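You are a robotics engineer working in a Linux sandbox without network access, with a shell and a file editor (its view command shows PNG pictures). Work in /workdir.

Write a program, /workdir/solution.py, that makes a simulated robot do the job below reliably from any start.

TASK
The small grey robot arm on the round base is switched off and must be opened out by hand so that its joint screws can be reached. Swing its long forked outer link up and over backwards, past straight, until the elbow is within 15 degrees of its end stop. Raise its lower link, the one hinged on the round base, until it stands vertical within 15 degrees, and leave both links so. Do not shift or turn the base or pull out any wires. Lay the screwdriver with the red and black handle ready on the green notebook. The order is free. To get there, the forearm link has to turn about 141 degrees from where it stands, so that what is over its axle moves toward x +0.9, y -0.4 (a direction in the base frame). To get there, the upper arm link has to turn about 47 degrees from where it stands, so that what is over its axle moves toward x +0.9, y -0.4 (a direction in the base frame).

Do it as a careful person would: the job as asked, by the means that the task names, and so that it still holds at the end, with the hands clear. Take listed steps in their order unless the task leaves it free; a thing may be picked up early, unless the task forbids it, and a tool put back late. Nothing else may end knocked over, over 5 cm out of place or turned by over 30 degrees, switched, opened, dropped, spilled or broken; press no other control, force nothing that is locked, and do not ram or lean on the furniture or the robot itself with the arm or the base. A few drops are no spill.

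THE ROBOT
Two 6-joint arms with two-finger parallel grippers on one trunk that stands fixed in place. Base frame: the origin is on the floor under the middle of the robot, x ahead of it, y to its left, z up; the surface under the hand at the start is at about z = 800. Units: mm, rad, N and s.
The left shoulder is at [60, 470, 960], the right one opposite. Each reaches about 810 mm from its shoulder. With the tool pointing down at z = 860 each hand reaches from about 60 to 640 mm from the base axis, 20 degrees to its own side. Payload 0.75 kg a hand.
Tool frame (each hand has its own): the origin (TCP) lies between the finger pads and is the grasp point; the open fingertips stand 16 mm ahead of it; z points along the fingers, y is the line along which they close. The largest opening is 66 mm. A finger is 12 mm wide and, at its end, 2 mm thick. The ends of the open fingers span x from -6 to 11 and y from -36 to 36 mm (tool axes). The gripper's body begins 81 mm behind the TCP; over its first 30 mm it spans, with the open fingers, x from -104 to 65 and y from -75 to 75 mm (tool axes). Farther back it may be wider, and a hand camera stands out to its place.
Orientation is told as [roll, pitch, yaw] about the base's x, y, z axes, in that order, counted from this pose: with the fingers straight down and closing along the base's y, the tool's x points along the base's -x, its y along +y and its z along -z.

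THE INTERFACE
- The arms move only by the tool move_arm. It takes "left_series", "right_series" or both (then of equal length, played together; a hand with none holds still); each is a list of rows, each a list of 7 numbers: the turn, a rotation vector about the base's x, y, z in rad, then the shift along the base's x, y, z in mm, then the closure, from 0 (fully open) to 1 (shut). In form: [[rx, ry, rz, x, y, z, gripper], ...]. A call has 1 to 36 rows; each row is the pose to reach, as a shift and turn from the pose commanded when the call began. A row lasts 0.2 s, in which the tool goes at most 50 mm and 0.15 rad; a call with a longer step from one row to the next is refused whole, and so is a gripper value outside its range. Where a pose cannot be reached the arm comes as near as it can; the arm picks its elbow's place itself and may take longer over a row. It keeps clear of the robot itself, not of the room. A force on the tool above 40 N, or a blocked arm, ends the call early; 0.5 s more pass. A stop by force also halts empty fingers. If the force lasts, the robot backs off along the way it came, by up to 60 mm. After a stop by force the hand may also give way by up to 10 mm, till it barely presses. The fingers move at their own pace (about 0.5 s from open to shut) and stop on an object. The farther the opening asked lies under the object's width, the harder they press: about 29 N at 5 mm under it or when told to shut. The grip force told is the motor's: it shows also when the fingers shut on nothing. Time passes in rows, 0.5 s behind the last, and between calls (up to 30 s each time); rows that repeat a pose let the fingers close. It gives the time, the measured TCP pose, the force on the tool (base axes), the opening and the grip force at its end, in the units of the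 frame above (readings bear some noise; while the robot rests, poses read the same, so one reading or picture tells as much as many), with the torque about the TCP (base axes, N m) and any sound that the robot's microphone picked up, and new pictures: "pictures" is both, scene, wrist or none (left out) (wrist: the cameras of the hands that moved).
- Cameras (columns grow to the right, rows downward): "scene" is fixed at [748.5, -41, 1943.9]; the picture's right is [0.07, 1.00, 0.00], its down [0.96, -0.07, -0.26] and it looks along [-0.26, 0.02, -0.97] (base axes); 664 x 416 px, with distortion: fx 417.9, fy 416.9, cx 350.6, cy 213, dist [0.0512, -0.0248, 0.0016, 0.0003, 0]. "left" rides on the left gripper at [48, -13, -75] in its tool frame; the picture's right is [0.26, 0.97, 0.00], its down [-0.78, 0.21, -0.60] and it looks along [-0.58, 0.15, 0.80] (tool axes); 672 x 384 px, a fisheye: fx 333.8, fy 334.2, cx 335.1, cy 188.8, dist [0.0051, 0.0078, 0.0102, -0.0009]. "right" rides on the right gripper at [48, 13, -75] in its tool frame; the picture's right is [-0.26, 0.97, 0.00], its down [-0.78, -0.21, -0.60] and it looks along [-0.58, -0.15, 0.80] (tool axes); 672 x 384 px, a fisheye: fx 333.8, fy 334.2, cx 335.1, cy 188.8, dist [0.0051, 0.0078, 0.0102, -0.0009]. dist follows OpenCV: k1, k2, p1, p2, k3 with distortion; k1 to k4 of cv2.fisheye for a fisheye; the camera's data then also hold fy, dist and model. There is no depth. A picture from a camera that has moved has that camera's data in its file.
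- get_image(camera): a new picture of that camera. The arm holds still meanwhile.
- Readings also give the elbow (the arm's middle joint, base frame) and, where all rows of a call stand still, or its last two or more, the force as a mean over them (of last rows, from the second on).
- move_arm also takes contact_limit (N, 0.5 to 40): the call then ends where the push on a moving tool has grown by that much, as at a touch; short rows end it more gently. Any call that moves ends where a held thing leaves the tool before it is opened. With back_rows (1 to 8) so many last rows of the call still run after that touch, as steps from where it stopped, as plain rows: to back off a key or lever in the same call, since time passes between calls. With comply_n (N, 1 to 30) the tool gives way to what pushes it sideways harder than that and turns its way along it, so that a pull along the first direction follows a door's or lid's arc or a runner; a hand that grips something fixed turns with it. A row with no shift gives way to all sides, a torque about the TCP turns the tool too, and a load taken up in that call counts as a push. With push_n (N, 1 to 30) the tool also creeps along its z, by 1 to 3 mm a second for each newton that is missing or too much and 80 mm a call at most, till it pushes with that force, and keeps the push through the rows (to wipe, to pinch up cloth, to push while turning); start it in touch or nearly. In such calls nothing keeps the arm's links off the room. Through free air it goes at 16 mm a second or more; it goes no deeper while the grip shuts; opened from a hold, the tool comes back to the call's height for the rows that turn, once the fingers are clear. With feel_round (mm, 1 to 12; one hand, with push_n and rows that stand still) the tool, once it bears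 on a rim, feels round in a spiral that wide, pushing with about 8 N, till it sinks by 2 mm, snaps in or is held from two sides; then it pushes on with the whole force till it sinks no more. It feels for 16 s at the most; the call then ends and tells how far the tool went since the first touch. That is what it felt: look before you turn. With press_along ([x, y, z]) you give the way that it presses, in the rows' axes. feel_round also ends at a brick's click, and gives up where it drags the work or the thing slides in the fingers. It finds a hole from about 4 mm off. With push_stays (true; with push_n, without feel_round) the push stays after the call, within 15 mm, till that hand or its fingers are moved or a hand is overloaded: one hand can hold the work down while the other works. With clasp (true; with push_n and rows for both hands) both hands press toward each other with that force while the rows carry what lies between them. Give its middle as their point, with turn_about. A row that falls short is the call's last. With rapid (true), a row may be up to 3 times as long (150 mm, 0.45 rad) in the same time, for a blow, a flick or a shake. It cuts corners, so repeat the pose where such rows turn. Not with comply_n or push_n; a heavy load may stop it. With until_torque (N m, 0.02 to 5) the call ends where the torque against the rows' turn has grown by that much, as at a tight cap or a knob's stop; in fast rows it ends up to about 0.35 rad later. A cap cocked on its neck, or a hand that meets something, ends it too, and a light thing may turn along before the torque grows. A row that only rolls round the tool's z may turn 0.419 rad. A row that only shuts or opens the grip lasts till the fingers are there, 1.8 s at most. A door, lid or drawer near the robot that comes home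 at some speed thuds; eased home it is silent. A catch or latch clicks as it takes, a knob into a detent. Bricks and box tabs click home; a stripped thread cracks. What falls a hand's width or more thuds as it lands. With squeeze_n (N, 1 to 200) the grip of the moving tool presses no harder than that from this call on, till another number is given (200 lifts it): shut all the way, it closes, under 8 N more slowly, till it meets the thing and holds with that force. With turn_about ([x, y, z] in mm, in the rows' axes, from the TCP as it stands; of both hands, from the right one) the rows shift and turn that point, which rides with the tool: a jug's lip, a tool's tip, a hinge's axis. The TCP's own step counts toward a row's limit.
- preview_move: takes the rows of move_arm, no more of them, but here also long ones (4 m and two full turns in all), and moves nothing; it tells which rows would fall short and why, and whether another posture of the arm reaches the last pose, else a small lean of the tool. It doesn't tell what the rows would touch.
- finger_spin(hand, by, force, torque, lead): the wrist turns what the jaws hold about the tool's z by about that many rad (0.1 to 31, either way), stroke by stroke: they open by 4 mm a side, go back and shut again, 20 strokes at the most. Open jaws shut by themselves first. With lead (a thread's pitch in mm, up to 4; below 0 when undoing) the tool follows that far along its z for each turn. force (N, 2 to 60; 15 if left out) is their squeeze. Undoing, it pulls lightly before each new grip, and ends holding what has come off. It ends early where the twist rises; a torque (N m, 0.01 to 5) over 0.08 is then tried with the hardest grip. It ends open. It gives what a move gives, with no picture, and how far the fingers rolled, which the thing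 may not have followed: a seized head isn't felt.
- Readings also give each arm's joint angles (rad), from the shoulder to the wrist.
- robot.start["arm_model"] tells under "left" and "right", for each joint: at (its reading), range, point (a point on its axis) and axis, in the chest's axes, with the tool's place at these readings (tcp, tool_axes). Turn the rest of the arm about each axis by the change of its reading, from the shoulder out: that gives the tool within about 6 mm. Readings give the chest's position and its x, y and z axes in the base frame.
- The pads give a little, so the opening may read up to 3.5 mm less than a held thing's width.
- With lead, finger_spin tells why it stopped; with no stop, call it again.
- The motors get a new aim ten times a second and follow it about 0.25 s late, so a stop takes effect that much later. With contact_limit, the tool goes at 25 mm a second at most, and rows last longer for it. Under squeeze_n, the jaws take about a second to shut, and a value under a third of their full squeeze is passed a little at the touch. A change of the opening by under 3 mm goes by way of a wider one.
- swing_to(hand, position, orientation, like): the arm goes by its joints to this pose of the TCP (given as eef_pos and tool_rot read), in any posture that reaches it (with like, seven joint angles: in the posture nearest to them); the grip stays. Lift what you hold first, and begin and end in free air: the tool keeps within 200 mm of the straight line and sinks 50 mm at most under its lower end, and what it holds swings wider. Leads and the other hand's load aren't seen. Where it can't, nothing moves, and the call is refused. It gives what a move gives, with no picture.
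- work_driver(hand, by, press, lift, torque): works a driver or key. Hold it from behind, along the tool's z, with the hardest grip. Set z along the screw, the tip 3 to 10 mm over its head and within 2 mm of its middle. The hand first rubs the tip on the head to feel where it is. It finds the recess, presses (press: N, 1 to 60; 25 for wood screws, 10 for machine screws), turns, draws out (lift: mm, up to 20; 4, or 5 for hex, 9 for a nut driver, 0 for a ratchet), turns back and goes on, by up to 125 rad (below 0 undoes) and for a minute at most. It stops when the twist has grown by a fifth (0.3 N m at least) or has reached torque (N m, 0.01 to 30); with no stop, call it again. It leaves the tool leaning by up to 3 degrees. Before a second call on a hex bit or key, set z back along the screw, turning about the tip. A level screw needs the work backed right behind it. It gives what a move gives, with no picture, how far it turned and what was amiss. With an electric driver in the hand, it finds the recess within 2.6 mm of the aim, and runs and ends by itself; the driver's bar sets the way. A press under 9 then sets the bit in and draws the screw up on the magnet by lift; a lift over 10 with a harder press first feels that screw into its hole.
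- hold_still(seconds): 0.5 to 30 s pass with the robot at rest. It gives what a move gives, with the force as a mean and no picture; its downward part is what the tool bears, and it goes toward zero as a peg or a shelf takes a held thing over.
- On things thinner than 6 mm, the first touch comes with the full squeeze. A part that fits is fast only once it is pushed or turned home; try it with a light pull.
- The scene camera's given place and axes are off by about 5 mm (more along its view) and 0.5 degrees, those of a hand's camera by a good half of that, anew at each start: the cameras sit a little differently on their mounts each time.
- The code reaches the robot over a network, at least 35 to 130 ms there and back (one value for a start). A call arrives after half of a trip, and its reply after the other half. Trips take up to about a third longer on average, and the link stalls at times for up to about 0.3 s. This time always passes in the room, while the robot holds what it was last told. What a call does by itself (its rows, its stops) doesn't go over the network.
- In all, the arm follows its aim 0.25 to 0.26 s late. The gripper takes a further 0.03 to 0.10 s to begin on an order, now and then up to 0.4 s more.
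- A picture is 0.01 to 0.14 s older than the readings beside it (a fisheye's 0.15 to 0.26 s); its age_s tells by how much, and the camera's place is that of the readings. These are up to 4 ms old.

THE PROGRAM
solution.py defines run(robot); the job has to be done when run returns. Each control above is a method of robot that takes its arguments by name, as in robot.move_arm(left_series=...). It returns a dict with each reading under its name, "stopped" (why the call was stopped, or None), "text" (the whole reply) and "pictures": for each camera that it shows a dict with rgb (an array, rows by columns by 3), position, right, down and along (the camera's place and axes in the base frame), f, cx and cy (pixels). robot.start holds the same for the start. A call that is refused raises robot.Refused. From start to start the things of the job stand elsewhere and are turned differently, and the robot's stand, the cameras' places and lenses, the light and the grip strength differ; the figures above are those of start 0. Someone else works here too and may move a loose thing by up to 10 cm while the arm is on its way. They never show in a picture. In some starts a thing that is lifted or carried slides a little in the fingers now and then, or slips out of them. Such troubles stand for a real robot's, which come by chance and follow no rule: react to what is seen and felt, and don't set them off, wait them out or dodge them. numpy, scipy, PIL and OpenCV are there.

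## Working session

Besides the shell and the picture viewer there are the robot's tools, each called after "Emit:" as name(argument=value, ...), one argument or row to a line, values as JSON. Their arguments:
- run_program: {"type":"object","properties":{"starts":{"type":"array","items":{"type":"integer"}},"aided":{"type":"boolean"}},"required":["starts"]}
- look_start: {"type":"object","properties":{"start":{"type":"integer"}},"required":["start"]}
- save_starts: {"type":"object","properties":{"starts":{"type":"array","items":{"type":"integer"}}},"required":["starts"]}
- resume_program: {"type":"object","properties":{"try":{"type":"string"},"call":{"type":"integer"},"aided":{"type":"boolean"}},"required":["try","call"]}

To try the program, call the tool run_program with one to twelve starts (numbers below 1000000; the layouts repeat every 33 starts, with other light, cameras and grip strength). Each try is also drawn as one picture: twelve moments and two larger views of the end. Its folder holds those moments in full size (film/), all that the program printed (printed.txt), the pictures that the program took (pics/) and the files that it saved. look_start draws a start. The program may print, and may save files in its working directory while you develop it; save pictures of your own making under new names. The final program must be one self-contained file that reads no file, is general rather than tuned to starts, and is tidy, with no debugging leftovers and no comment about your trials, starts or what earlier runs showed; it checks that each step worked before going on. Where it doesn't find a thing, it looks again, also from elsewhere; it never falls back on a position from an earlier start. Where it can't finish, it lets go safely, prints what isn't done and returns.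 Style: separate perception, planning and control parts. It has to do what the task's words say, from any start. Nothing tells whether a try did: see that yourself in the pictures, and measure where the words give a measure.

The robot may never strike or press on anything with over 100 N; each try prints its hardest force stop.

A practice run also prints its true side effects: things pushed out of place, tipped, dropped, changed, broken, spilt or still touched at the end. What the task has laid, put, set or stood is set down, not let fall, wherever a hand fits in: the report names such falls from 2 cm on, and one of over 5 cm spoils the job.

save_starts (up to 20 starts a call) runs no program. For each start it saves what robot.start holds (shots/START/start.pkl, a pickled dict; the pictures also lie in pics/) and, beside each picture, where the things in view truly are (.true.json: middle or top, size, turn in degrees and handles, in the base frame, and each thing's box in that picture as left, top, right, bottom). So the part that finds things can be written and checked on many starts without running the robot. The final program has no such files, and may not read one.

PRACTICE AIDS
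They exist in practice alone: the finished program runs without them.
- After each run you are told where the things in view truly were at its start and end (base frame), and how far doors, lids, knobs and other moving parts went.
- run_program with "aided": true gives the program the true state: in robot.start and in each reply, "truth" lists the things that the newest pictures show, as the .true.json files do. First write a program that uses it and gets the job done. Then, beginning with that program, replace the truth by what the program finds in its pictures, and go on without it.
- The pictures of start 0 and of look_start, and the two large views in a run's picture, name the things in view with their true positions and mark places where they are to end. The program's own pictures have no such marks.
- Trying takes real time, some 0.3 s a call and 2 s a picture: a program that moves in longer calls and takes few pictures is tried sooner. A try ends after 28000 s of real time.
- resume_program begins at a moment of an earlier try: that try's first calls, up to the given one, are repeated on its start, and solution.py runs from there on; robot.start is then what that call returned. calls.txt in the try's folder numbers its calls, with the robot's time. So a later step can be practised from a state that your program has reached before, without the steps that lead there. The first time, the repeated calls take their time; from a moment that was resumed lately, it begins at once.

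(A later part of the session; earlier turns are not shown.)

View /workdir/runs/018_start208/film.png

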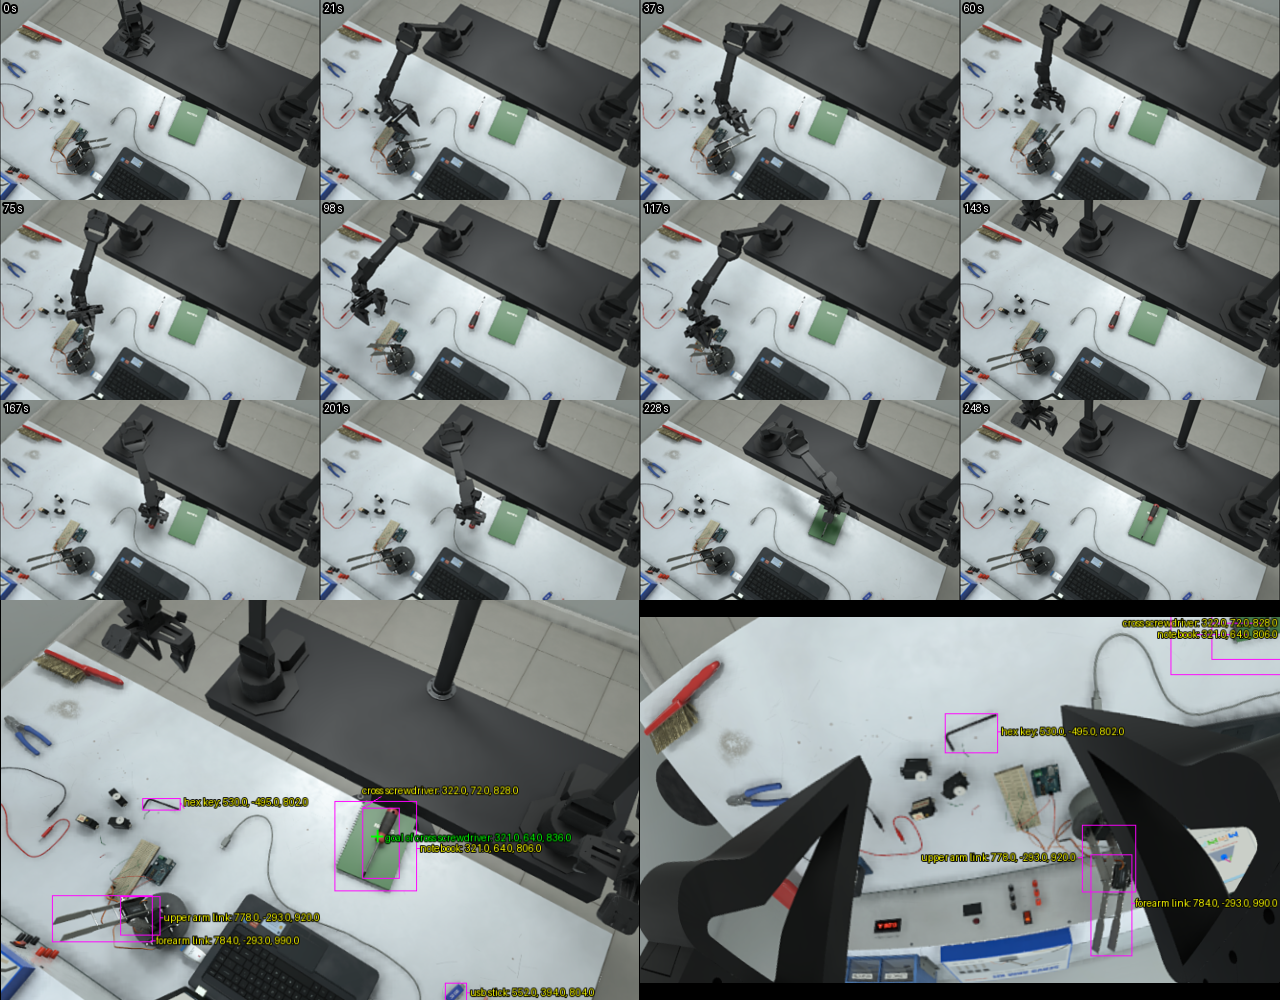

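Emit:
run_program(
  starts=[210,211,212,213,214,215,216,217,218,219,220,221],
)

```text
start 210: the program ran to its end; ended at 191 s after 193 calls; force stops 0; side effects: none; picture: runs/019_start210/film.png
truly, at the start (base frame, mm): forearm link middle [696.0, -301.0, 938.0], turned to 39.0 degrees (shut 0.0, open 180.0); upper arm link middle [742.0, -326.0, 903.0], turned to 42.8 degrees (shut 15.0, open 165.0); cross screwdriver middle [312.0, -231.0, 815.0], turned -133.0 degrees; notebook middle [348.0, 122.0, 806.0], turned 151.0 degrees; square usb plug middle [515.0, -332.0, 806.0], turned -90.0 degrees
truly, at the end (base frame, mm): forearm link middle [783.0, -343.0, 990.0], turned to 180.0 degrees (shut 0.0, open 180.0); upper arm link middle [777.0, -343.0, 920.0], turned to 89.1 degrees (shut 15.0, open 165.0); cross screwdriver middle [351.0, 126.0, 828.0], turned 76.0 degrees; notebook middle [348.0, 122.0, 806.0], turned 151.0 degrees; hex key middle [530.0, -545.0, 802.0], turned -80.0 degrees; usb stick middle [552.0, 344.0, 804.0], turned -110.0 degrees
truly, parts that move: forearm link turns from 0 (shut) to 180 (open) degrees: 39 at the start, 39 to 180 on the way, 180 at the end; upper arm link turns from 15 (shut) to 165 (open) degrees: 42.8 at the start, 42.8 to 89.1 on the way, 89.1 at the end; board socket slides from 0 (shut) to 0 (open) mm: -0 at the start, -0 to -0 on the way, -0 at the end; arm turntable turns from 0 (shut) to 180 (open) degrees: 150 at the start, 149.6 to 150.3 on the way, 150.3 at the end; reset button slides from 0 (shut) to 1 (open) mm: -0 at the start, -0 to -0 on the way, -0 at the end; right arrow key slides from 0 (shut) to 2 (open) mm: -0 at the start, -0 to -0 on the way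, -0 at the end; end key slides from 0 (shut) to 2 (open) mm: -0 at the start, -0 to -0 on the way, -0 at the end; down arrow key slides from 0 (shut) to 2 (open) mm: -0 at the start, -0 to -0 on the way, -0 at the end
Done: opening out the small arm
Done: laying the screwdriver on the notebook

start 211: the program ran to its end; ended at 199 s after 198 calls; force stops 0; side effects: none; picture: runs/019_start211/film.png
truly, at the start (base frame, mm): forearm link middle [696.0, -201.0, 938.0], turned to 39.0 degrees (shut 0.0, open 180.0); upper arm link middle [742.0, -226.0, 903.0], turned to 42.8 degrees (shut 15.0, open 165.0); cross screwdriver middle [305.0, -183.0, 815.0], turned 13.0 degrees; notebook middle [321.0, 92.0, 806.0], turned -151.0 degrees; square usb plug middle [515.0, -232.0, 806.0], turned -90.0 degrees; usb stick middle [552.0, 444.0, 804.0], turned -110.0 degrees
truly, at the end (base frame, mm): forearm link middle [783.0, -243.0, 990.0], turned to 180.0 degrees (shut 0.0, open 180.0); upper arm link middle [777.0, -243.0, 920.0], turned to 88.8 degrees (shut 15.0, open 165.0); cross screwdriver middle [320.0, 93.0, 828.0], turned 119.0 degrees; notebook middle [321.0, 92.0, 806.0], turned -151.0 degrees; hex key middle [530.0, -445.0, 802.0], turned -80.0 degrees; usb stick middle [552.0, 444.0, 804.0], turned -110.0 degrees; spare servo middle [565.0, -555.0, 821.0], turned -105.0 degrees
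truly, parts that move: forearm link turns from 0 (shut) to 180 (open) degrees: 39 at the start, 39 to 180 on the way, 180 at the end; upper arm link turns from 15 (shut) to 165 (open) degrees: 42.8 at the start, 42.8 to 88.8 on the way, 88.8 at the end; board socket slides from 0 (shut) to 0 (open) mm: -0 at the start, -0 to -0 on the way, -0 at the end; reset button slides from 0 (shut) to 1 (open) mm: -0 at the start, -0 to -0 on the way, -0 at the end; arm turntable turns from 0 (shut) to 180 (open) degrees: 150 at the start, 149 to 150.6 on the way, 149.7 at the end; right arrow key slides from 0 (shut) to 2 (open) mm: -0 at the start, -0 to -0 on the way, -0 at the end; end key slides from 0 (shut) to 2 (open) mm: -0 at the start, -0 to -0 on the way, -0 at the end; down arrow key slides from 0 (shut) to 2 (open) mm: -0 at the start, -0 to -0 on the way, -0 at the end
Done: opening out the small arm
Done: laying the screwdriver on the notebook

start 212: the program ran to its end; ended at 360 s after 306 calls; force stops 0; side effects: none; picture: runs/019_start212/film.png
truly, at the start (base frame, mm): forearm link middle [696.0, -251.0, 938.0], turned to 39.0 degrees (shut 0.0, open 180.0); upper arm link middle [742.0, -276.0, 903.0], turned to 42.8 degrees (shut 15.0, open 165.0); cross screwdriver middle [302.0, -233.0, 815.0], turned -114.0 degrees; notebook middle [335.0, 198.0, 806.0], turned 35.0 degrees; usb stick middle [552.0, 394.0, 804.0], turned -110.0 degrees
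truly, at the end (base frame, mm): forearm link middle [782.0, -292.0, 990.0], turned to 180.0 degrees (shut 0.0, open 180.0); upper arm link middle [777.0, -292.0, 920.0], turned to 88.4 degrees (shut 15.0, open 165.0); cross screwdriver middle [338.0, 199.0, 828.0], turned -53.0 degrees; notebook middle [335.0, 198.0, 806.0], turned 35.0 degrees; hex key middle [530.0, -495.0, 802.0], turned -80.0 degrees
truly, parts that move: forearm link turns from 0 (shut) to 180 (open) degrees: 39 at the start, 39 to 180 on the way, 180 at the end; upper arm link turns from 15 (shut) to 165 (open) degrees: 42.8 at the start, 42.8 to 88.4 on the way, 88.4 at the end; board socket slides from 0 (shut) to 0 (open) mm: -0 at the start, -0 to -0 on the way, -0 at the end; arm turntable turns from 0 (shut) to 180 (open) degrees: 150 at the start, 148.6 to 150.4 on the way, 150 at the end; reset button slides from 0 (shut) to 1 (open) mm: -0 at the start, -0 to -0 on the way, -0 at the end; right arrow key slides from 0 (shut) to 2 (open) mm: -0 at the start, -0 to -0 on the way, -0 at the end; end key slides from 0 (shut) to 2 (open) mm: -0 at the start, -0 to -0 on the way, -0 at the end; down arrow key slides from 0 (shut) to 2 (open) mm: -0 at the start, -0 to -0 on the way, -0 at the end
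Trouble: the screwdriver is no longer in view
Trouble: the screwdriver slipped out
Trouble: stopped in row 5 (right hand): the held thing left the tool; the commanded pose is now the measured one
Done: opening out the small arm
Done: laying the screwdriver on the notebook

start 213: the program ran to its end; ended at 244 s after 237 calls; force stops 0; side effects: none; picture: runs/019_start213/film.png
truly, at the start (base frame, mm): forearm link middle [696.0, -251.0, 938.0], turned to 39.0 degrees (shut 0.0, open 180.0); upper arm link middle [742.0, -276.0, 903.0], turned to 42.8 degrees (shut 15.0, open 165.0); cross screwdriver middle [372.0, -134.0, 815.0], turned 13.0 degrees; notebook middle [368.0, 179.0, 806.0], turned 25.0 degrees; square usb plug middle [515.0, -282.0, 806.0], turned -90.0 degrees; usb stick middle [552.0, 394.0, 804.0], turned -110.0 degrees
truly, at the end (base frame, mm): forearm link middle [783.0, -293.0, 990.0], turned to 180.0 degrees (shut 0.0, open 180.0); upper arm link middle [777.0, -293.0, 920.0], turned to 89.2 degrees (shut 15.0, open 165.0); cross screwdriver middle [372.0, 181.0, 828.0], turned -66.0 degrees; notebook middle [368.0, 179.0, 806.0], turned 25.0 degrees; hex key middle [530.0, -495.0, 802.0], turned -80.0 degrees
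truly, parts that move: forearm link turns from 0 (shut) to 180 (open) degrees: 39 at the start, 39 to 180 on the way, 180 at the end; upper arm link turns from 15 (shut) to 165 (open) degrees: 42.8 at the start, 42.7 to 89.2 on the way, 89.2 at the end; board socket slides from 0 (shut) to 0 (open) mm: -0 at the start, -0 to -0 on the way, -0 at the end; arm turntable turns from 0 (shut) to 180 (open) degrees: 150 at the start, 148.4 to 150.8 on the way, 149.1 at the end; reset button slides from 0 (shut) to 1 (open) mm: -0 at the start, -0 to -0 on the way, -0 at the end; right arrow key slides from 0 (shut) to 2 (open) mm: -0 at the start, -0 to -0 on the way, -0 at the end; end key slides from 0 (shut) to 2 (open) mm: -0 at the start, -0 to -0 on the way, -0 at the end; down arrow key slides from 0 (shut) to 2 (open) mm: -0 at the start, -0 to -0 on the way, -0 at the end
Done: opening out the small arm
Done: laying the screwdriver on the notebook

start 214: the program ran to its end; ended at 191 s after 193 calls; force stops 0; side effects: none; picture: runs/019_start214/film.png
truly, at the start (base frame, mm): forearm link middle [696.0, -251.0, 938.0], turned to 39.0 degrees (shut 0.0, open 180.0); upper arm link middle [742.0, -276.0, 903.0], turned to 42.8 degrees (shut 15.0, open 165.0); cross screwdriver middle [364.0, -153.0, 815.0], turned -86.0 degrees; notebook middle [363.0, 111.0, 806.0], turned 147.0 degrees; square usb plug middle [515.0, -282.0, 806.0], turned -90.0 degrees; usb stick middle [552.0, 394.0, 804.0], turned -110.0 degrees
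truly, at the end (base frame, mm): forearm link middle [782.0, -292.0, 990.0], turned to 180.0 degrees (shut 0.0, open 180.0); upper arm link middle [777.0, -292.0, 920.0], turned to 88.3 degrees (shut 15.0, open 165.0); cross screwdriver middle [378.0, 99.0, 828.0], turned -124.0 degrees; notebook middle [363.0, 111.0, 806.0], turned 147.0 degrees; hex key middle [530.0, -495.0, 802.0], turned -80.0 degrees; usb stick middle [552.0, 394.0, 804.0], turned -110.0 degrees
truly, parts that move: forearm link turns from 0 (shut) to 180 (open) degrees: 39 at the start, 39 to 180 on the way, 180 at the end; upper arm link turns from 15 (shut) to 165 (open) degrees: 42.8 at the start, 42.8 to 88.3 on the way, 88.3 at the end; board socket slides from 0 (shut) to 0 (open) mm: -0 at the start, -0 to -0 on the way, -0 at the end; reset button slides from 0 (shut) to 1 (open) mm: -0 at the start, -0 to -0 on the way, -0 at the end; arm turntable turns from 0 (shut) to 180 (open) degrees: 150 at the start, 148.6 to 150.1 on the way, 150 at the end; right arrow key slides from 0 (shut) to 2 (open) mm: -0 at the start, -0 to -0 on the way, -0 at the end; end key slides from 0 (shut) to 2 (open) mm: -0 at the start, -0 to -0 on the way, -0 at the end; down arrow key slides from 0 (shut) to 2 (open) mm: -0 at the start, -0 to -0 on the way, -0 at the end
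Done: opening out the small arm
Done: laying the screwdriver on the notebook

start 215: the program ran to its end; ended at 258 s after 243 calls; force stops 0; side effects: none; picture: runs/019_start215/film.png
truly, at the start (base frame, mm): forearm link middle [696.0, -201.0, 938.0], turned to 39.0 degrees (shut 0.0, open 180.0); upper arm link middle [742.0, -226.0, 903.0], turned to 42.8 degrees (shut 15.0, open 165.0); cross screwdriver middle [367.0, -198.0, 815.0], turned -111.0 degrees; notebook middle [346.0, 237.0, 806.0], turned -119.0 degrees; square usb plug middle [515.0, -232.0, 806.0], turned -90.0 degrees; usb stick middle [552.0, 444.0, 804.0], turned -110.0 degrees; hex key middle [530.0, -445.0, 802.0], turned -80.0 degrees
truly, at the end (base frame, mm): forearm link middle [781.0, -242.0, 990.0], turned to 180.0 degrees (shut 0.0, open 180.0); upper arm link middle [777.0, -242.0, 920.0], turned to 88.2 degrees (shut 15.0, open 165.0); cross screwdriver middle [346.0, 239.0, 828.0], turned -27.0 degrees; notebook middle [346.0, 237.0, 806.0], turned -119.0 degrees; hex key middle [530.0, -445.0, 802.0], turned -80.0 degrees; spare servo middle [565.0, -555.0, 821.0], turned -105.0 degrees; usb stick middle [552.0, 444.0, 804.0], turned -110.0 degrees
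truly, parts that move: forearm link turns from 0 (shut) to 180 (open) degrees: 39 at the start, 39 to 180 on the way, 180 at the end; upper arm link turns from 15 (shut) to 165 (open) degrees: 42.8 at the start, 42.8 to 88.2 on the way, 88.2 at the end; board socket slides from 0 (shut) to 0 (open) mm: -0 at the start, -0 to -0 on the way, -0 at the end; arm turntable turns from 0 (shut) to 180 (open) degrees: 150 at the start, 148.8 to 150.4 on the way, 150.4 at the end; reset button slides from 0 (shut) to 1 (open) mm: -0 at the start, -0 to -0 on the way, -0 at the end; right arrow key slides from 0 (shut) to 2 (open) mm: -0 at the start, -0 to -0 on the way, -0 at the end; end key slides from 0 (shut) to 2 (open) mm: -0 at the start, -0 to -0 on the way, -0 at the end; down arrow key slides from 0 (shut) to 2 (open) mm: -0 at the start, -0 to -0 on the way, -0 at the end
Trouble: the screwdriver is no longer in view
Done: opening out the small arm
Done: laying the screwdriver on the notebook

start 216: the program ran to its end; ended at 209 s after 195 calls; force stops 0; side effects: none; picture: runs/019_start216/film.png
truly, at the start (base frame, mm): forearm link middle [696.0, -251.0, 938.0], turned to 39.0 degrees (shut 0.0, open 180.0); upper arm link middle [742.0, -276.0, 903.0], turned to 42.8 degrees (shut 15.0, open 165.0); cross screwdriver middle [310.0, -188.0, 815.0], turned -173.0 degrees; notebook middle [321.0, 181.0, 806.0], turned 159.0 degrees; square usb plug middle [515.0, -282.0, 806.0], turned -90.0 degrees; usb stick middle [552.0, 394.0, 804.0], turned -110.0 degrees
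truly, at the end (base frame, mm): forearm link middle [781.0, -292.0, 990.0], turned to 180.0 degrees (shut 0.0, open 180.0); upper arm link middle [777.0, -292.0, 920.0], turned to 88.2 degrees (shut 15.0, open 165.0); cross screwdriver middle [322.0, 184.0, 828.0], turned 69.0 degrees; notebook middle [321.0, 181.0, 806.0], turned 159.0 degrees; hex key middle [530.0, -495.0, 802.0], turned -80.0 degrees; usb stick middle [552.0, 394.0, 804.0], turned -110.0 degrees
truly, parts that move: forearm link turns from 0 (shut) to 180 (open) degrees: 39 at the start, 39 to 180 on the way, 180 at the end; upper arm link turns from 15 (shut) to 165 (open) degrees: 42.8 at the start, 42.8 to 88.2 on the way, 88.2 at the end; board socket slides from 0 (shut) to 0 (open) mm: -0 at the start, -0 to -0 on the way, -0 at the end; arm turntable turns from 0 (shut) to 180 (open) degrees: 150 at the start, 148.3 to 150.4 on the way, 149.5 at the end; reset button slides from 0 (shut) to 1 (open) mm: -0 at the start, -0 to -0 on the way, -0 at the end; right arrow key slides from 0 (shut) to 2 (open) mm: -0 at the start, -0 to -0 on the way, -0 at the end; end key slides from 0 (shut) to 2 (open) mm: -0 at the start, -0 to -0 on the way, -0 at the end; down arrow key slides from 0 (shut) to 2 (open) mm: -0 at the start, -0 to -0 on the way, -0 at the end
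Done: opening out the small arm
Done: laying the screwdriver on the notebook

start 217: the program ran to its end; ended at 193 s after 192 calls; force stops 0; side effects: none; picture: runs/019_start217/film.png
truly, at the start (base frame, mm): forearm link middle [696.0, -251.0, 938.0], turned to 39.0 degrees (shut 0.0, open 180.0); upper arm link middle [742.0, -276.0, 903.0], turned to 42.8 degrees (shut 15.0, open 165.0); cross screwdriver middle [341.0, -177.0, 815.0], turned -155.0 degrees; notebook middle [339.0, 150.0, 806.0], turned -156.0 degrees; square usb plug middle [515.0, -282.0, 806.0], turned -90.0 degrees; usb stick middle [552.0, 394.0, 804.0], turned -110.0 degrees
truly, at the end (base frame, mm): forearm link middle [781.0, -292.0, 990.0], turned to 180.0 degrees (shut 0.0, open 180.0); upper arm link middle [776.0, -292.0, 920.0], turned to 88.0 degrees (shut 15.0, open 165.0); cross screwdriver middle [340.0, 154.0, 828.0], turned 101.0 degrees; notebook middle [339.0, 150.0, 806.0], turned -155.0 degrees; hex key middle [530.0, -495.0, 802.0], turned -80.0 degrees; usb stick middle [552.0, 394.0, 804.0], turned -110.0 degrees
truly, parts that move: forearm link turns from 0 (shut) to 180 (open) degrees: 39 at the start, 39 to 180 on the way, 180 at the end; upper arm link turns from 15 (shut) to 165 (open) degrees: 42.8 at the start, 42.8 to 88 on the way, 88 at the end; board socket slides from 0 (shut) to 0 (open) mm: -0 at the start, -0 to -0 on the way, -0 at the end; arm turntable turns from 0 (shut) to 180 (open) degrees: 150 at the start, 148.7 to 150.1 on the way, 149.1 at the end; reset button slides from 0 (shut) to 1 (open) mm: -0 at the start, -0 to -0 on the way, -0 at the end; right arrow key slides from 0 (shut) to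 2 (open) mm: -0 at the start, -0 to -0 on the way, -0 at the end; end key slides from 0 (shut) to 2 (open) mm: -0 at the start, -0 to -0 on the way, -0 at the end; down arrow key slides from 0 (shut) to 2 (open) mm: -0 at the start, -0 to -0 on the way, -0 at the end
Done: opening out the small arm
Done: laying the screwdriver on the notebook

start 218: the program ran to its end; ended at 193 s after 197 calls; force stops 0; side effects: none; picture: runs/019_start218/film.png
truly, at the start (base frame, mm): forearm link middle [696.0, -251.0, 938.0], turned to 39.0 degrees (shut 0.0, open 180.0); upper arm link middle [742.0, -276.0, 903.0], turned to 42.8 degrees (shut 15.0, open 165.0); cross screwdriver middle [313.0, -35.0, 815.0], turned 130.0 degrees; notebook middle [315.0, 202.0, 806.0], turned -10.0 degrees; square usb plug middle [515.0, -282.0, 806.0], turned -90.0 degrees; usb stick middle [552.0, 394.0, 804.0], turned -110.0 degrees
truly, at the end (base frame, mm): forearm link middle [783.0, -293.0, 990.0], turned to 180.0 degrees (shut 0.0, open 180.0); upper arm link middle [777.0, -293.0, 920.0], turned to 89.0 degrees (shut 15.0, open 165.0); cross screwdriver middle [316.0, 206.0, 828.0], turned 80.0 degrees; notebook middle [315.0, 202.0, 806.0], turned -10.0 degrees; hex key middle [530.0, -495.0, 802.0], turned -80.0 degrees
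truly, parts that move: forearm link turns from 0 (shut) to 180 (open) degrees: 39 at the start, 39 to 180 on the way, 180 at the end; upper arm link turns from 15 (shut) to 165 (open) degrees: 42.8 at the start, 42.8 to 89 on the way, 89 at the end; board socket slides from 0 (shut) to 0 (open) mm: -0 at the start, -0 to -0 on the way, -0 at the end; arm turntable turns from 0 (shut) to 180 (open) degrees: 150 at the start, 149.8 to 150.6 on the way, 150.4 at the end; reset button slides from 0 (shut) to 1 (open) mm: -0 at the start, -0 to -0 on the way, -0 at the end; right arrow key slides from 0 (shut) to 2 (open) mm: -0 at the start, -0 to -0 on the way, -0 at the end; end key slides from 0 (shut) to 2 (open) mm: -0 at the start, -0 to -0 on the way, -0 at the end; down arrow key slides from 0 (shut) to 2 (open) mm: -0 at the start, -0 to -0 on the way, -0 at the end
Done: opening out the small arm
Done: laying the screwdriver on the notebook

start 219: the program ran to its end; ended at 203 s after 195 calls; force stops 0; side effects: none; picture: runs/019_start219/film.png
truly, at the start (base frame, mm): forearm link middle [696.0, -251.0, 938.0], turned to 39.0 degrees (shut 0.0, open 180.0); upper arm link middle [742.0, -276.0, 903.0], turned to 42.8 degrees (shut 15.0, open 165.0); cross screwdriver middle [338.0, -203.0, 816.0], turned -39.0 degrees; notebook middle [338.0, 51.0, 806.0], turned -73.0 degrees; square usb plug middle [515.0, -282.0, 806.0], turned -90.0 degrees; usb stick middle [552.0, 394.0, 804.0], turned -110.0 degrees
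truly, at the end (base frame, mm): forearm link middle [779.0, -291.0, 990.0], turned to 180.0 degrees (shut 0.0, open 180.0); upper arm link middle [776.0, -292.0, 920.0], turned to 87.2 degrees (shut 15.0, open 165.0); cross screwdriver middle [341.0, 52.0, 828.0], turned 16.0 degrees; notebook middle [338.0, 51.0, 806.0], turned -73.0 degrees; usb stick middle [552.0, 394.0, 804.0], turned -110.0 degrees; hex key middle [530.0, -495.0, 802.0], turned -80.0 degrees
truly, parts that move: forearm link turns from 0 (shut) to 180 (open) degrees: 39 at the start, 39 to 180 on the way, 180 at the end; upper arm link turns from 15 (shut) to 165 (open) degrees: 42.8 at the start, 42.8 to 87.2 on the way, 87.2 at the end; board socket slides from 0 (shut) to 0 (open) mm: -0 at the start, -0 to -0 on the way, -0 at the end; reset button slides from 0 (shut) to 1 (open) mm: -0 at the start, -0 to -0 on the way, -0 at the end; arm turntable turns from 0 (shut) to 180 (open) degrees: 150 at the start, 148.9 to 150.9 on the way, 149.2 at the end; right arrow key slides from 0 (shut) to 2 (open) mm: -0 at the start, -0 to -0 on the way, -0 at the end; end key slides from 0 (shut) to 2 (open) mm: -0 at the start, -0 to -0 on the way, -0 at the end; down arrow key slides from 0 (shut) to 2 (open) mm: -0 at the start, -0 to -0 on the way, -0 at the end
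Done: opening out the small arm
Done: laying the screwdriver on the notebook

start 220: the program ran to its end; ended at 201 s after 199 calls; force stops 0; side effects: none; picture: runs/019_start220/film.png
truly, at the start (base frame, mm): forearm link middle [696.0, -251.0, 938.0], turned to 39.0 degrees (shut 0.0, open 180.0); upper arm link middle [742.0, -276.0, 903.0], turned to 42.8 degrees (shut 15.0, open 165.0); cross screwdriver middle [314.0, -220.0, 815.0], turned -59.0 degrees; notebook middle [367.0, 15.0, 806.0], turned 74.0 degrees; square usb plug middle [515.0, -282.0, 806.0], turned -90.0 degrees; usb stick middle [552.0, 394.0, 804.0], turned -110.0 degrees
truly, at the end (base frame, mm): forearm link middle [787.0, -294.0, 990.0], turned to 180.0 degrees (shut 0.0, open 180.0); upper arm link middle [779.0, -293.0, 920.0], turned to 90.9 degrees (shut 15.0, open 165.0); cross screwdriver middle [367.0, 18.0, 828.0], turned -14.0 degrees; notebook middle [367.0, 15.0, 806.0], turned 74.0 degrees; hex key middle [530.0, -495.0, 802.0], turned -80.0 degrees; usb stick middle [552.0, 394.0, 804.0], turned -110.0 degrees
truly, parts that move: forearm link turns from 0 (shut) to 180 (open) degrees: 39 at the start, 39 to 180 on the way, 180 at the end; upper arm link turns from 15 (shut) to 165 (open) degrees: 42.8 at the start, 42.8 to 90.9 on the way, 90.9 at the end; arm turntable turns from 0 (shut) to 180 (open) degrees: 150 at the start, 148.9 to 151.2 on the way, 151.2 at the end; board socket slides from 0 (shut) to 0 (open) mm: -0 at the start, -0 to -0 on the way, -0 at the end; reset button slides from 0 (shut) to 1 (open) mm: -0 at the start, -0 to -0 on the way, -0 at the end; right arrow key slides from 0 (shut) to 2 (open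) mm: -0 at the start, -0 to -0 on the way, -0 at the end; end key slides from 0 (shut) to 2 (open) mm: -0 at the start, -0 to -0 on the way, -0 at the end; down arrow key slides from 0 (shut) to 2 (open) mm: -0 at the start, -0 to -0 on the way, -0 at the end
Done: opening out the small arm
Done: laying the screwdriver on the notebook

start 221: the program ran to its end; ended at 197 s after 194 calls; force stops 0; side effects: none; picture: runs/019_start221/film.png
truly, at the start (base frame, mm): forearm link middle [696.0, -251.0, 938.0], turned to 39.0 degrees (shut 0.0, open 180.0); upper arm link middle [742.0, -276.0, 903.0], turned to 42.8 degrees (shut 15.0, open 165.0); cross screwdriver middle [387.0, -170.0, 815.0], turned -135.0 degrees; notebook middle [383.0, 67.0, 806.0], turned -1.0 degrees; square usb plug middle [515.0, -282.0, 806.0], turned -90.0 degrees; usb stick middle [552.0, 394.0, 804.0], turned -110.0 degrees
truly, at the end (base frame, mm): forearm link middle [782.0, -293.0, 990.0], turned to 180.0 degrees (shut 0.0, open 180.0); upper arm link middle [777.0, -293.0, 920.0], turned to 88.4 degrees (shut 15.0, open 165.0); cross screwdriver middle [386.0, 72.0, 828.0], turned 90.0 degrees; notebook middle [383.0, 67.0, 806.0], turned -1.0 degrees; hex key middle [530.0, -495.0, 802.0], turned -80.0 degrees; usb stick middle [552.0, 394.0, 804.0], turned -110.0 degrees
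truly, parts that move: forearm link turns from 0 (shut) to 180 (open) degrees: 39 at the start, 39 to 180 on the way, 180 at the end; upper arm link turns from 15 (shut) to 165 (open) degrees: 42.8 at the start, 42.8 to 88.4 on the way, 88.4 at the end; arm turntable turns from 0 (shut) to 180 (open) degrees: 150 at the start, 149.1 to 150.1 on the way, 149.6 at the end; board socket slides from 0 (shut) to 0 (open) mm: -0 at the start, -0 to -0 on the way, -0 at the end; reset button slides from 0 (shut) to 1 (open) mm: -0 at the start, -0 to -0 on the way, -0 at the end; right arrow key slides from 0 (shut) to 2 (open) mm: -0 at the start, -0 to -0 on the way, -0 at the end; end key slides from 0 (shut) to 2 (open) mm: -0 at the start, -0 to -0 on the way, -0 at the end; down arrow key slides from 0 (shut) to 2 (open) mm: -0 at the start, -0 to -0 on the way, -0 at the end
Done: opening out the small arm
Done: laying the screwdriver on the notebook
```

View /workdir/runs/019_start212/film.png

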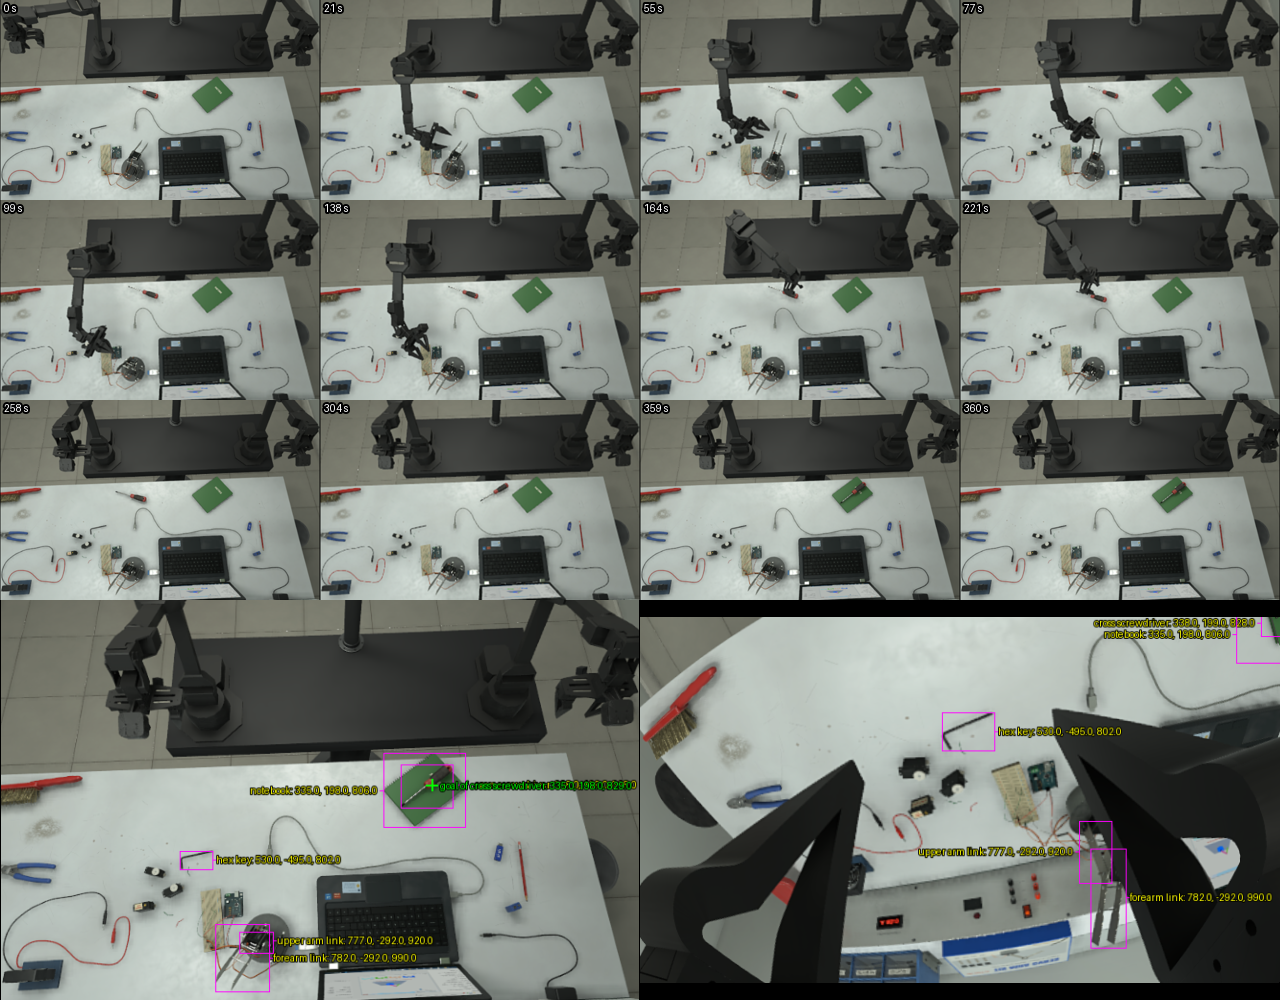

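```bash
cd /workdir/runs; ls 019_start212 019_start212/pics | head -70; cat 019_start212/printed.txt; sed -n 1,3p 019_start212/calls.txt | cut -c1-200; grep -n "get_image" 019_start212/calls.txt | cut -c1-100 | tail -24; ls 019_start215/pics | grep png
```

```text
019_start212:
calls.txt
film
film.png
pics
printed.txt
solution.py

019_start212/pics:
000_left.json
000_left.png
000_right.json
000_right.png
000_scene.json
000_scene.png
002_scene.json
002_scene.png
007_right.json
007_right.png
010_right.json
010_right.png
015_right.json
015_right.png
067_right.json
067_right.png
071_right.json
071_right.png
125_right.json
125_right.png
129_right.json
129_right.png
168_right.json
168_right.png
173_scene.json
173_scene.png
175_scene.json
175_scene.png
177_right.json
177_right.png
181_right.json
181_right.png
184_right.json
184_right.png
192_scene.json
192_scene.png
195_scene.json
195_scene.png
197_right.json
197_right.png
202_right.json
202_right.png
205_right.json
205_right.png
214_right.json
214_right.png
227_scene.json
227_scene.png
230_right.json
230_right.png
233_right.json
233_right.png
241_right.json
241_right.png
253_scene.json
253_scene.png
256_right.json
256_right.png
259_right.json
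259_right.png
266_right.json
Trouble: the screwdriver is no longer in view
Trouble: the screwdriver slipped out
Trouble: stopped in row 5 (right hand): the held thing left the tool; the commanded pose is now the measured one
Done: opening out the small arm
Done: laying the screwdriver on the notebook
1 2.6 s move_arm
2 2.7 s get_image
3 6.6 s move_arm
166:166 180.2 s get_image
169:169 188.6 s get_image
171:171 190.3 s get_image
175:175 199.2 s get_image
178:178 202.7 s get_image
186:186 210.2 s get_image
198:198 225.6 s get_image
201:201 232.6 s get_image
204:204 236.2 s get_image
211:211 242.9 s get_image
222:222 258.1 s get_image
225:225 264.8 s get_image
228:228 268.2 s get_image
234:234 273.9 s get_image
248:248 288.2 s get_image
260:260 304.7 s get_image
262:262 309.0 s get_image
264:264 310.6 s get_image
268:268 315.8 s get_image
271:271 319.5 s get_image
277:277 325.3 s get_image
291:291 339.4 s get_image
305:305 358.6 s get_image
306:306 360.1 s get_image
000_left.png
000_right.png
000_scene.png
002_scene.png
007_right.png
010_right.png
015_right.png
067_right.png
070_right.png
125_right.png
128_right.png
168_right.png
173_scene.png
176_right.png
180_right.png
187_right.png
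199_scene.png
211_scene.png
213_scene.png
215_left.png
219_left.png
223_left.png
232_scene.png
234_scene.png
236_left.png
239_left.png
242_left.png
249_left.png
262_scene.png
274_scene.png
275_scene.png
```

```bash
cd /workdir/runs; python3 - <<'E'
from PIL import Image
fs=['019_start212/pics/175_scene.png','019_start212/pics/181_right.png','019_start212/pics/184_right.png','019_start212/pics/192_scene.png',
'019_start215/pics/173_scene.png','019_start215/pics/176_right.png','019_start215/pics/180_right.png','019_start215/pics/187_right.png','019_start215/pics/199_scene.png','019_start215/pics/211_scene.png','019_start215/pics/219_left.png','019_start215/pics/223_left.png']
W,H=420,250
im=Image.new('RGB',(W*4,H*3))
for i,f in enumerate(fs): im.paste(Image.open(f).resize((W,H)),(i%4*W,i//4*H))
im.save('/workdir/dev/o1/lost.png')
E
```

```text
Traceback (most recent call last):
  File "<stdin>", line 7, in <module>
NotADirectoryError: [Errno 20] Not a directory: '/workdir/dev/o1/lost.png'
```

View /workdir/dev/o1/lost.png

```text
The path /workdir/dev/o1/lost.png does not exist. Please provide a valid path.
```

```bash
cd /workdir/runs; python3 - <<'E'
from PIL import Image
fs=['019_start212/pics/175_scene.png','019_start212/pics/181_right.png','019_start212/pics/184_right.png','019_start212/pics/192_scene.png',
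'019_start215/pics/173_scene.png','019_start215/pics/176_right.png','019_start215/pics/180_right.png','019_start215/pics/187_right.png','019_start215/pics/199_scene.png','019_start215/pics/211_scene.png','019_start215/pics/219_left.png','019_start215/pics/223_left.png']
W,H=420,250
im=Image.new('RGB',(W*4,H*3))
for i,f in enumerate(fs): im.paste(Image.open(f).resize((W,H)),(i%4*W,i//4*H))
im.save('/workdir/dev/lost.png')
E
```

```text
(no output)
```

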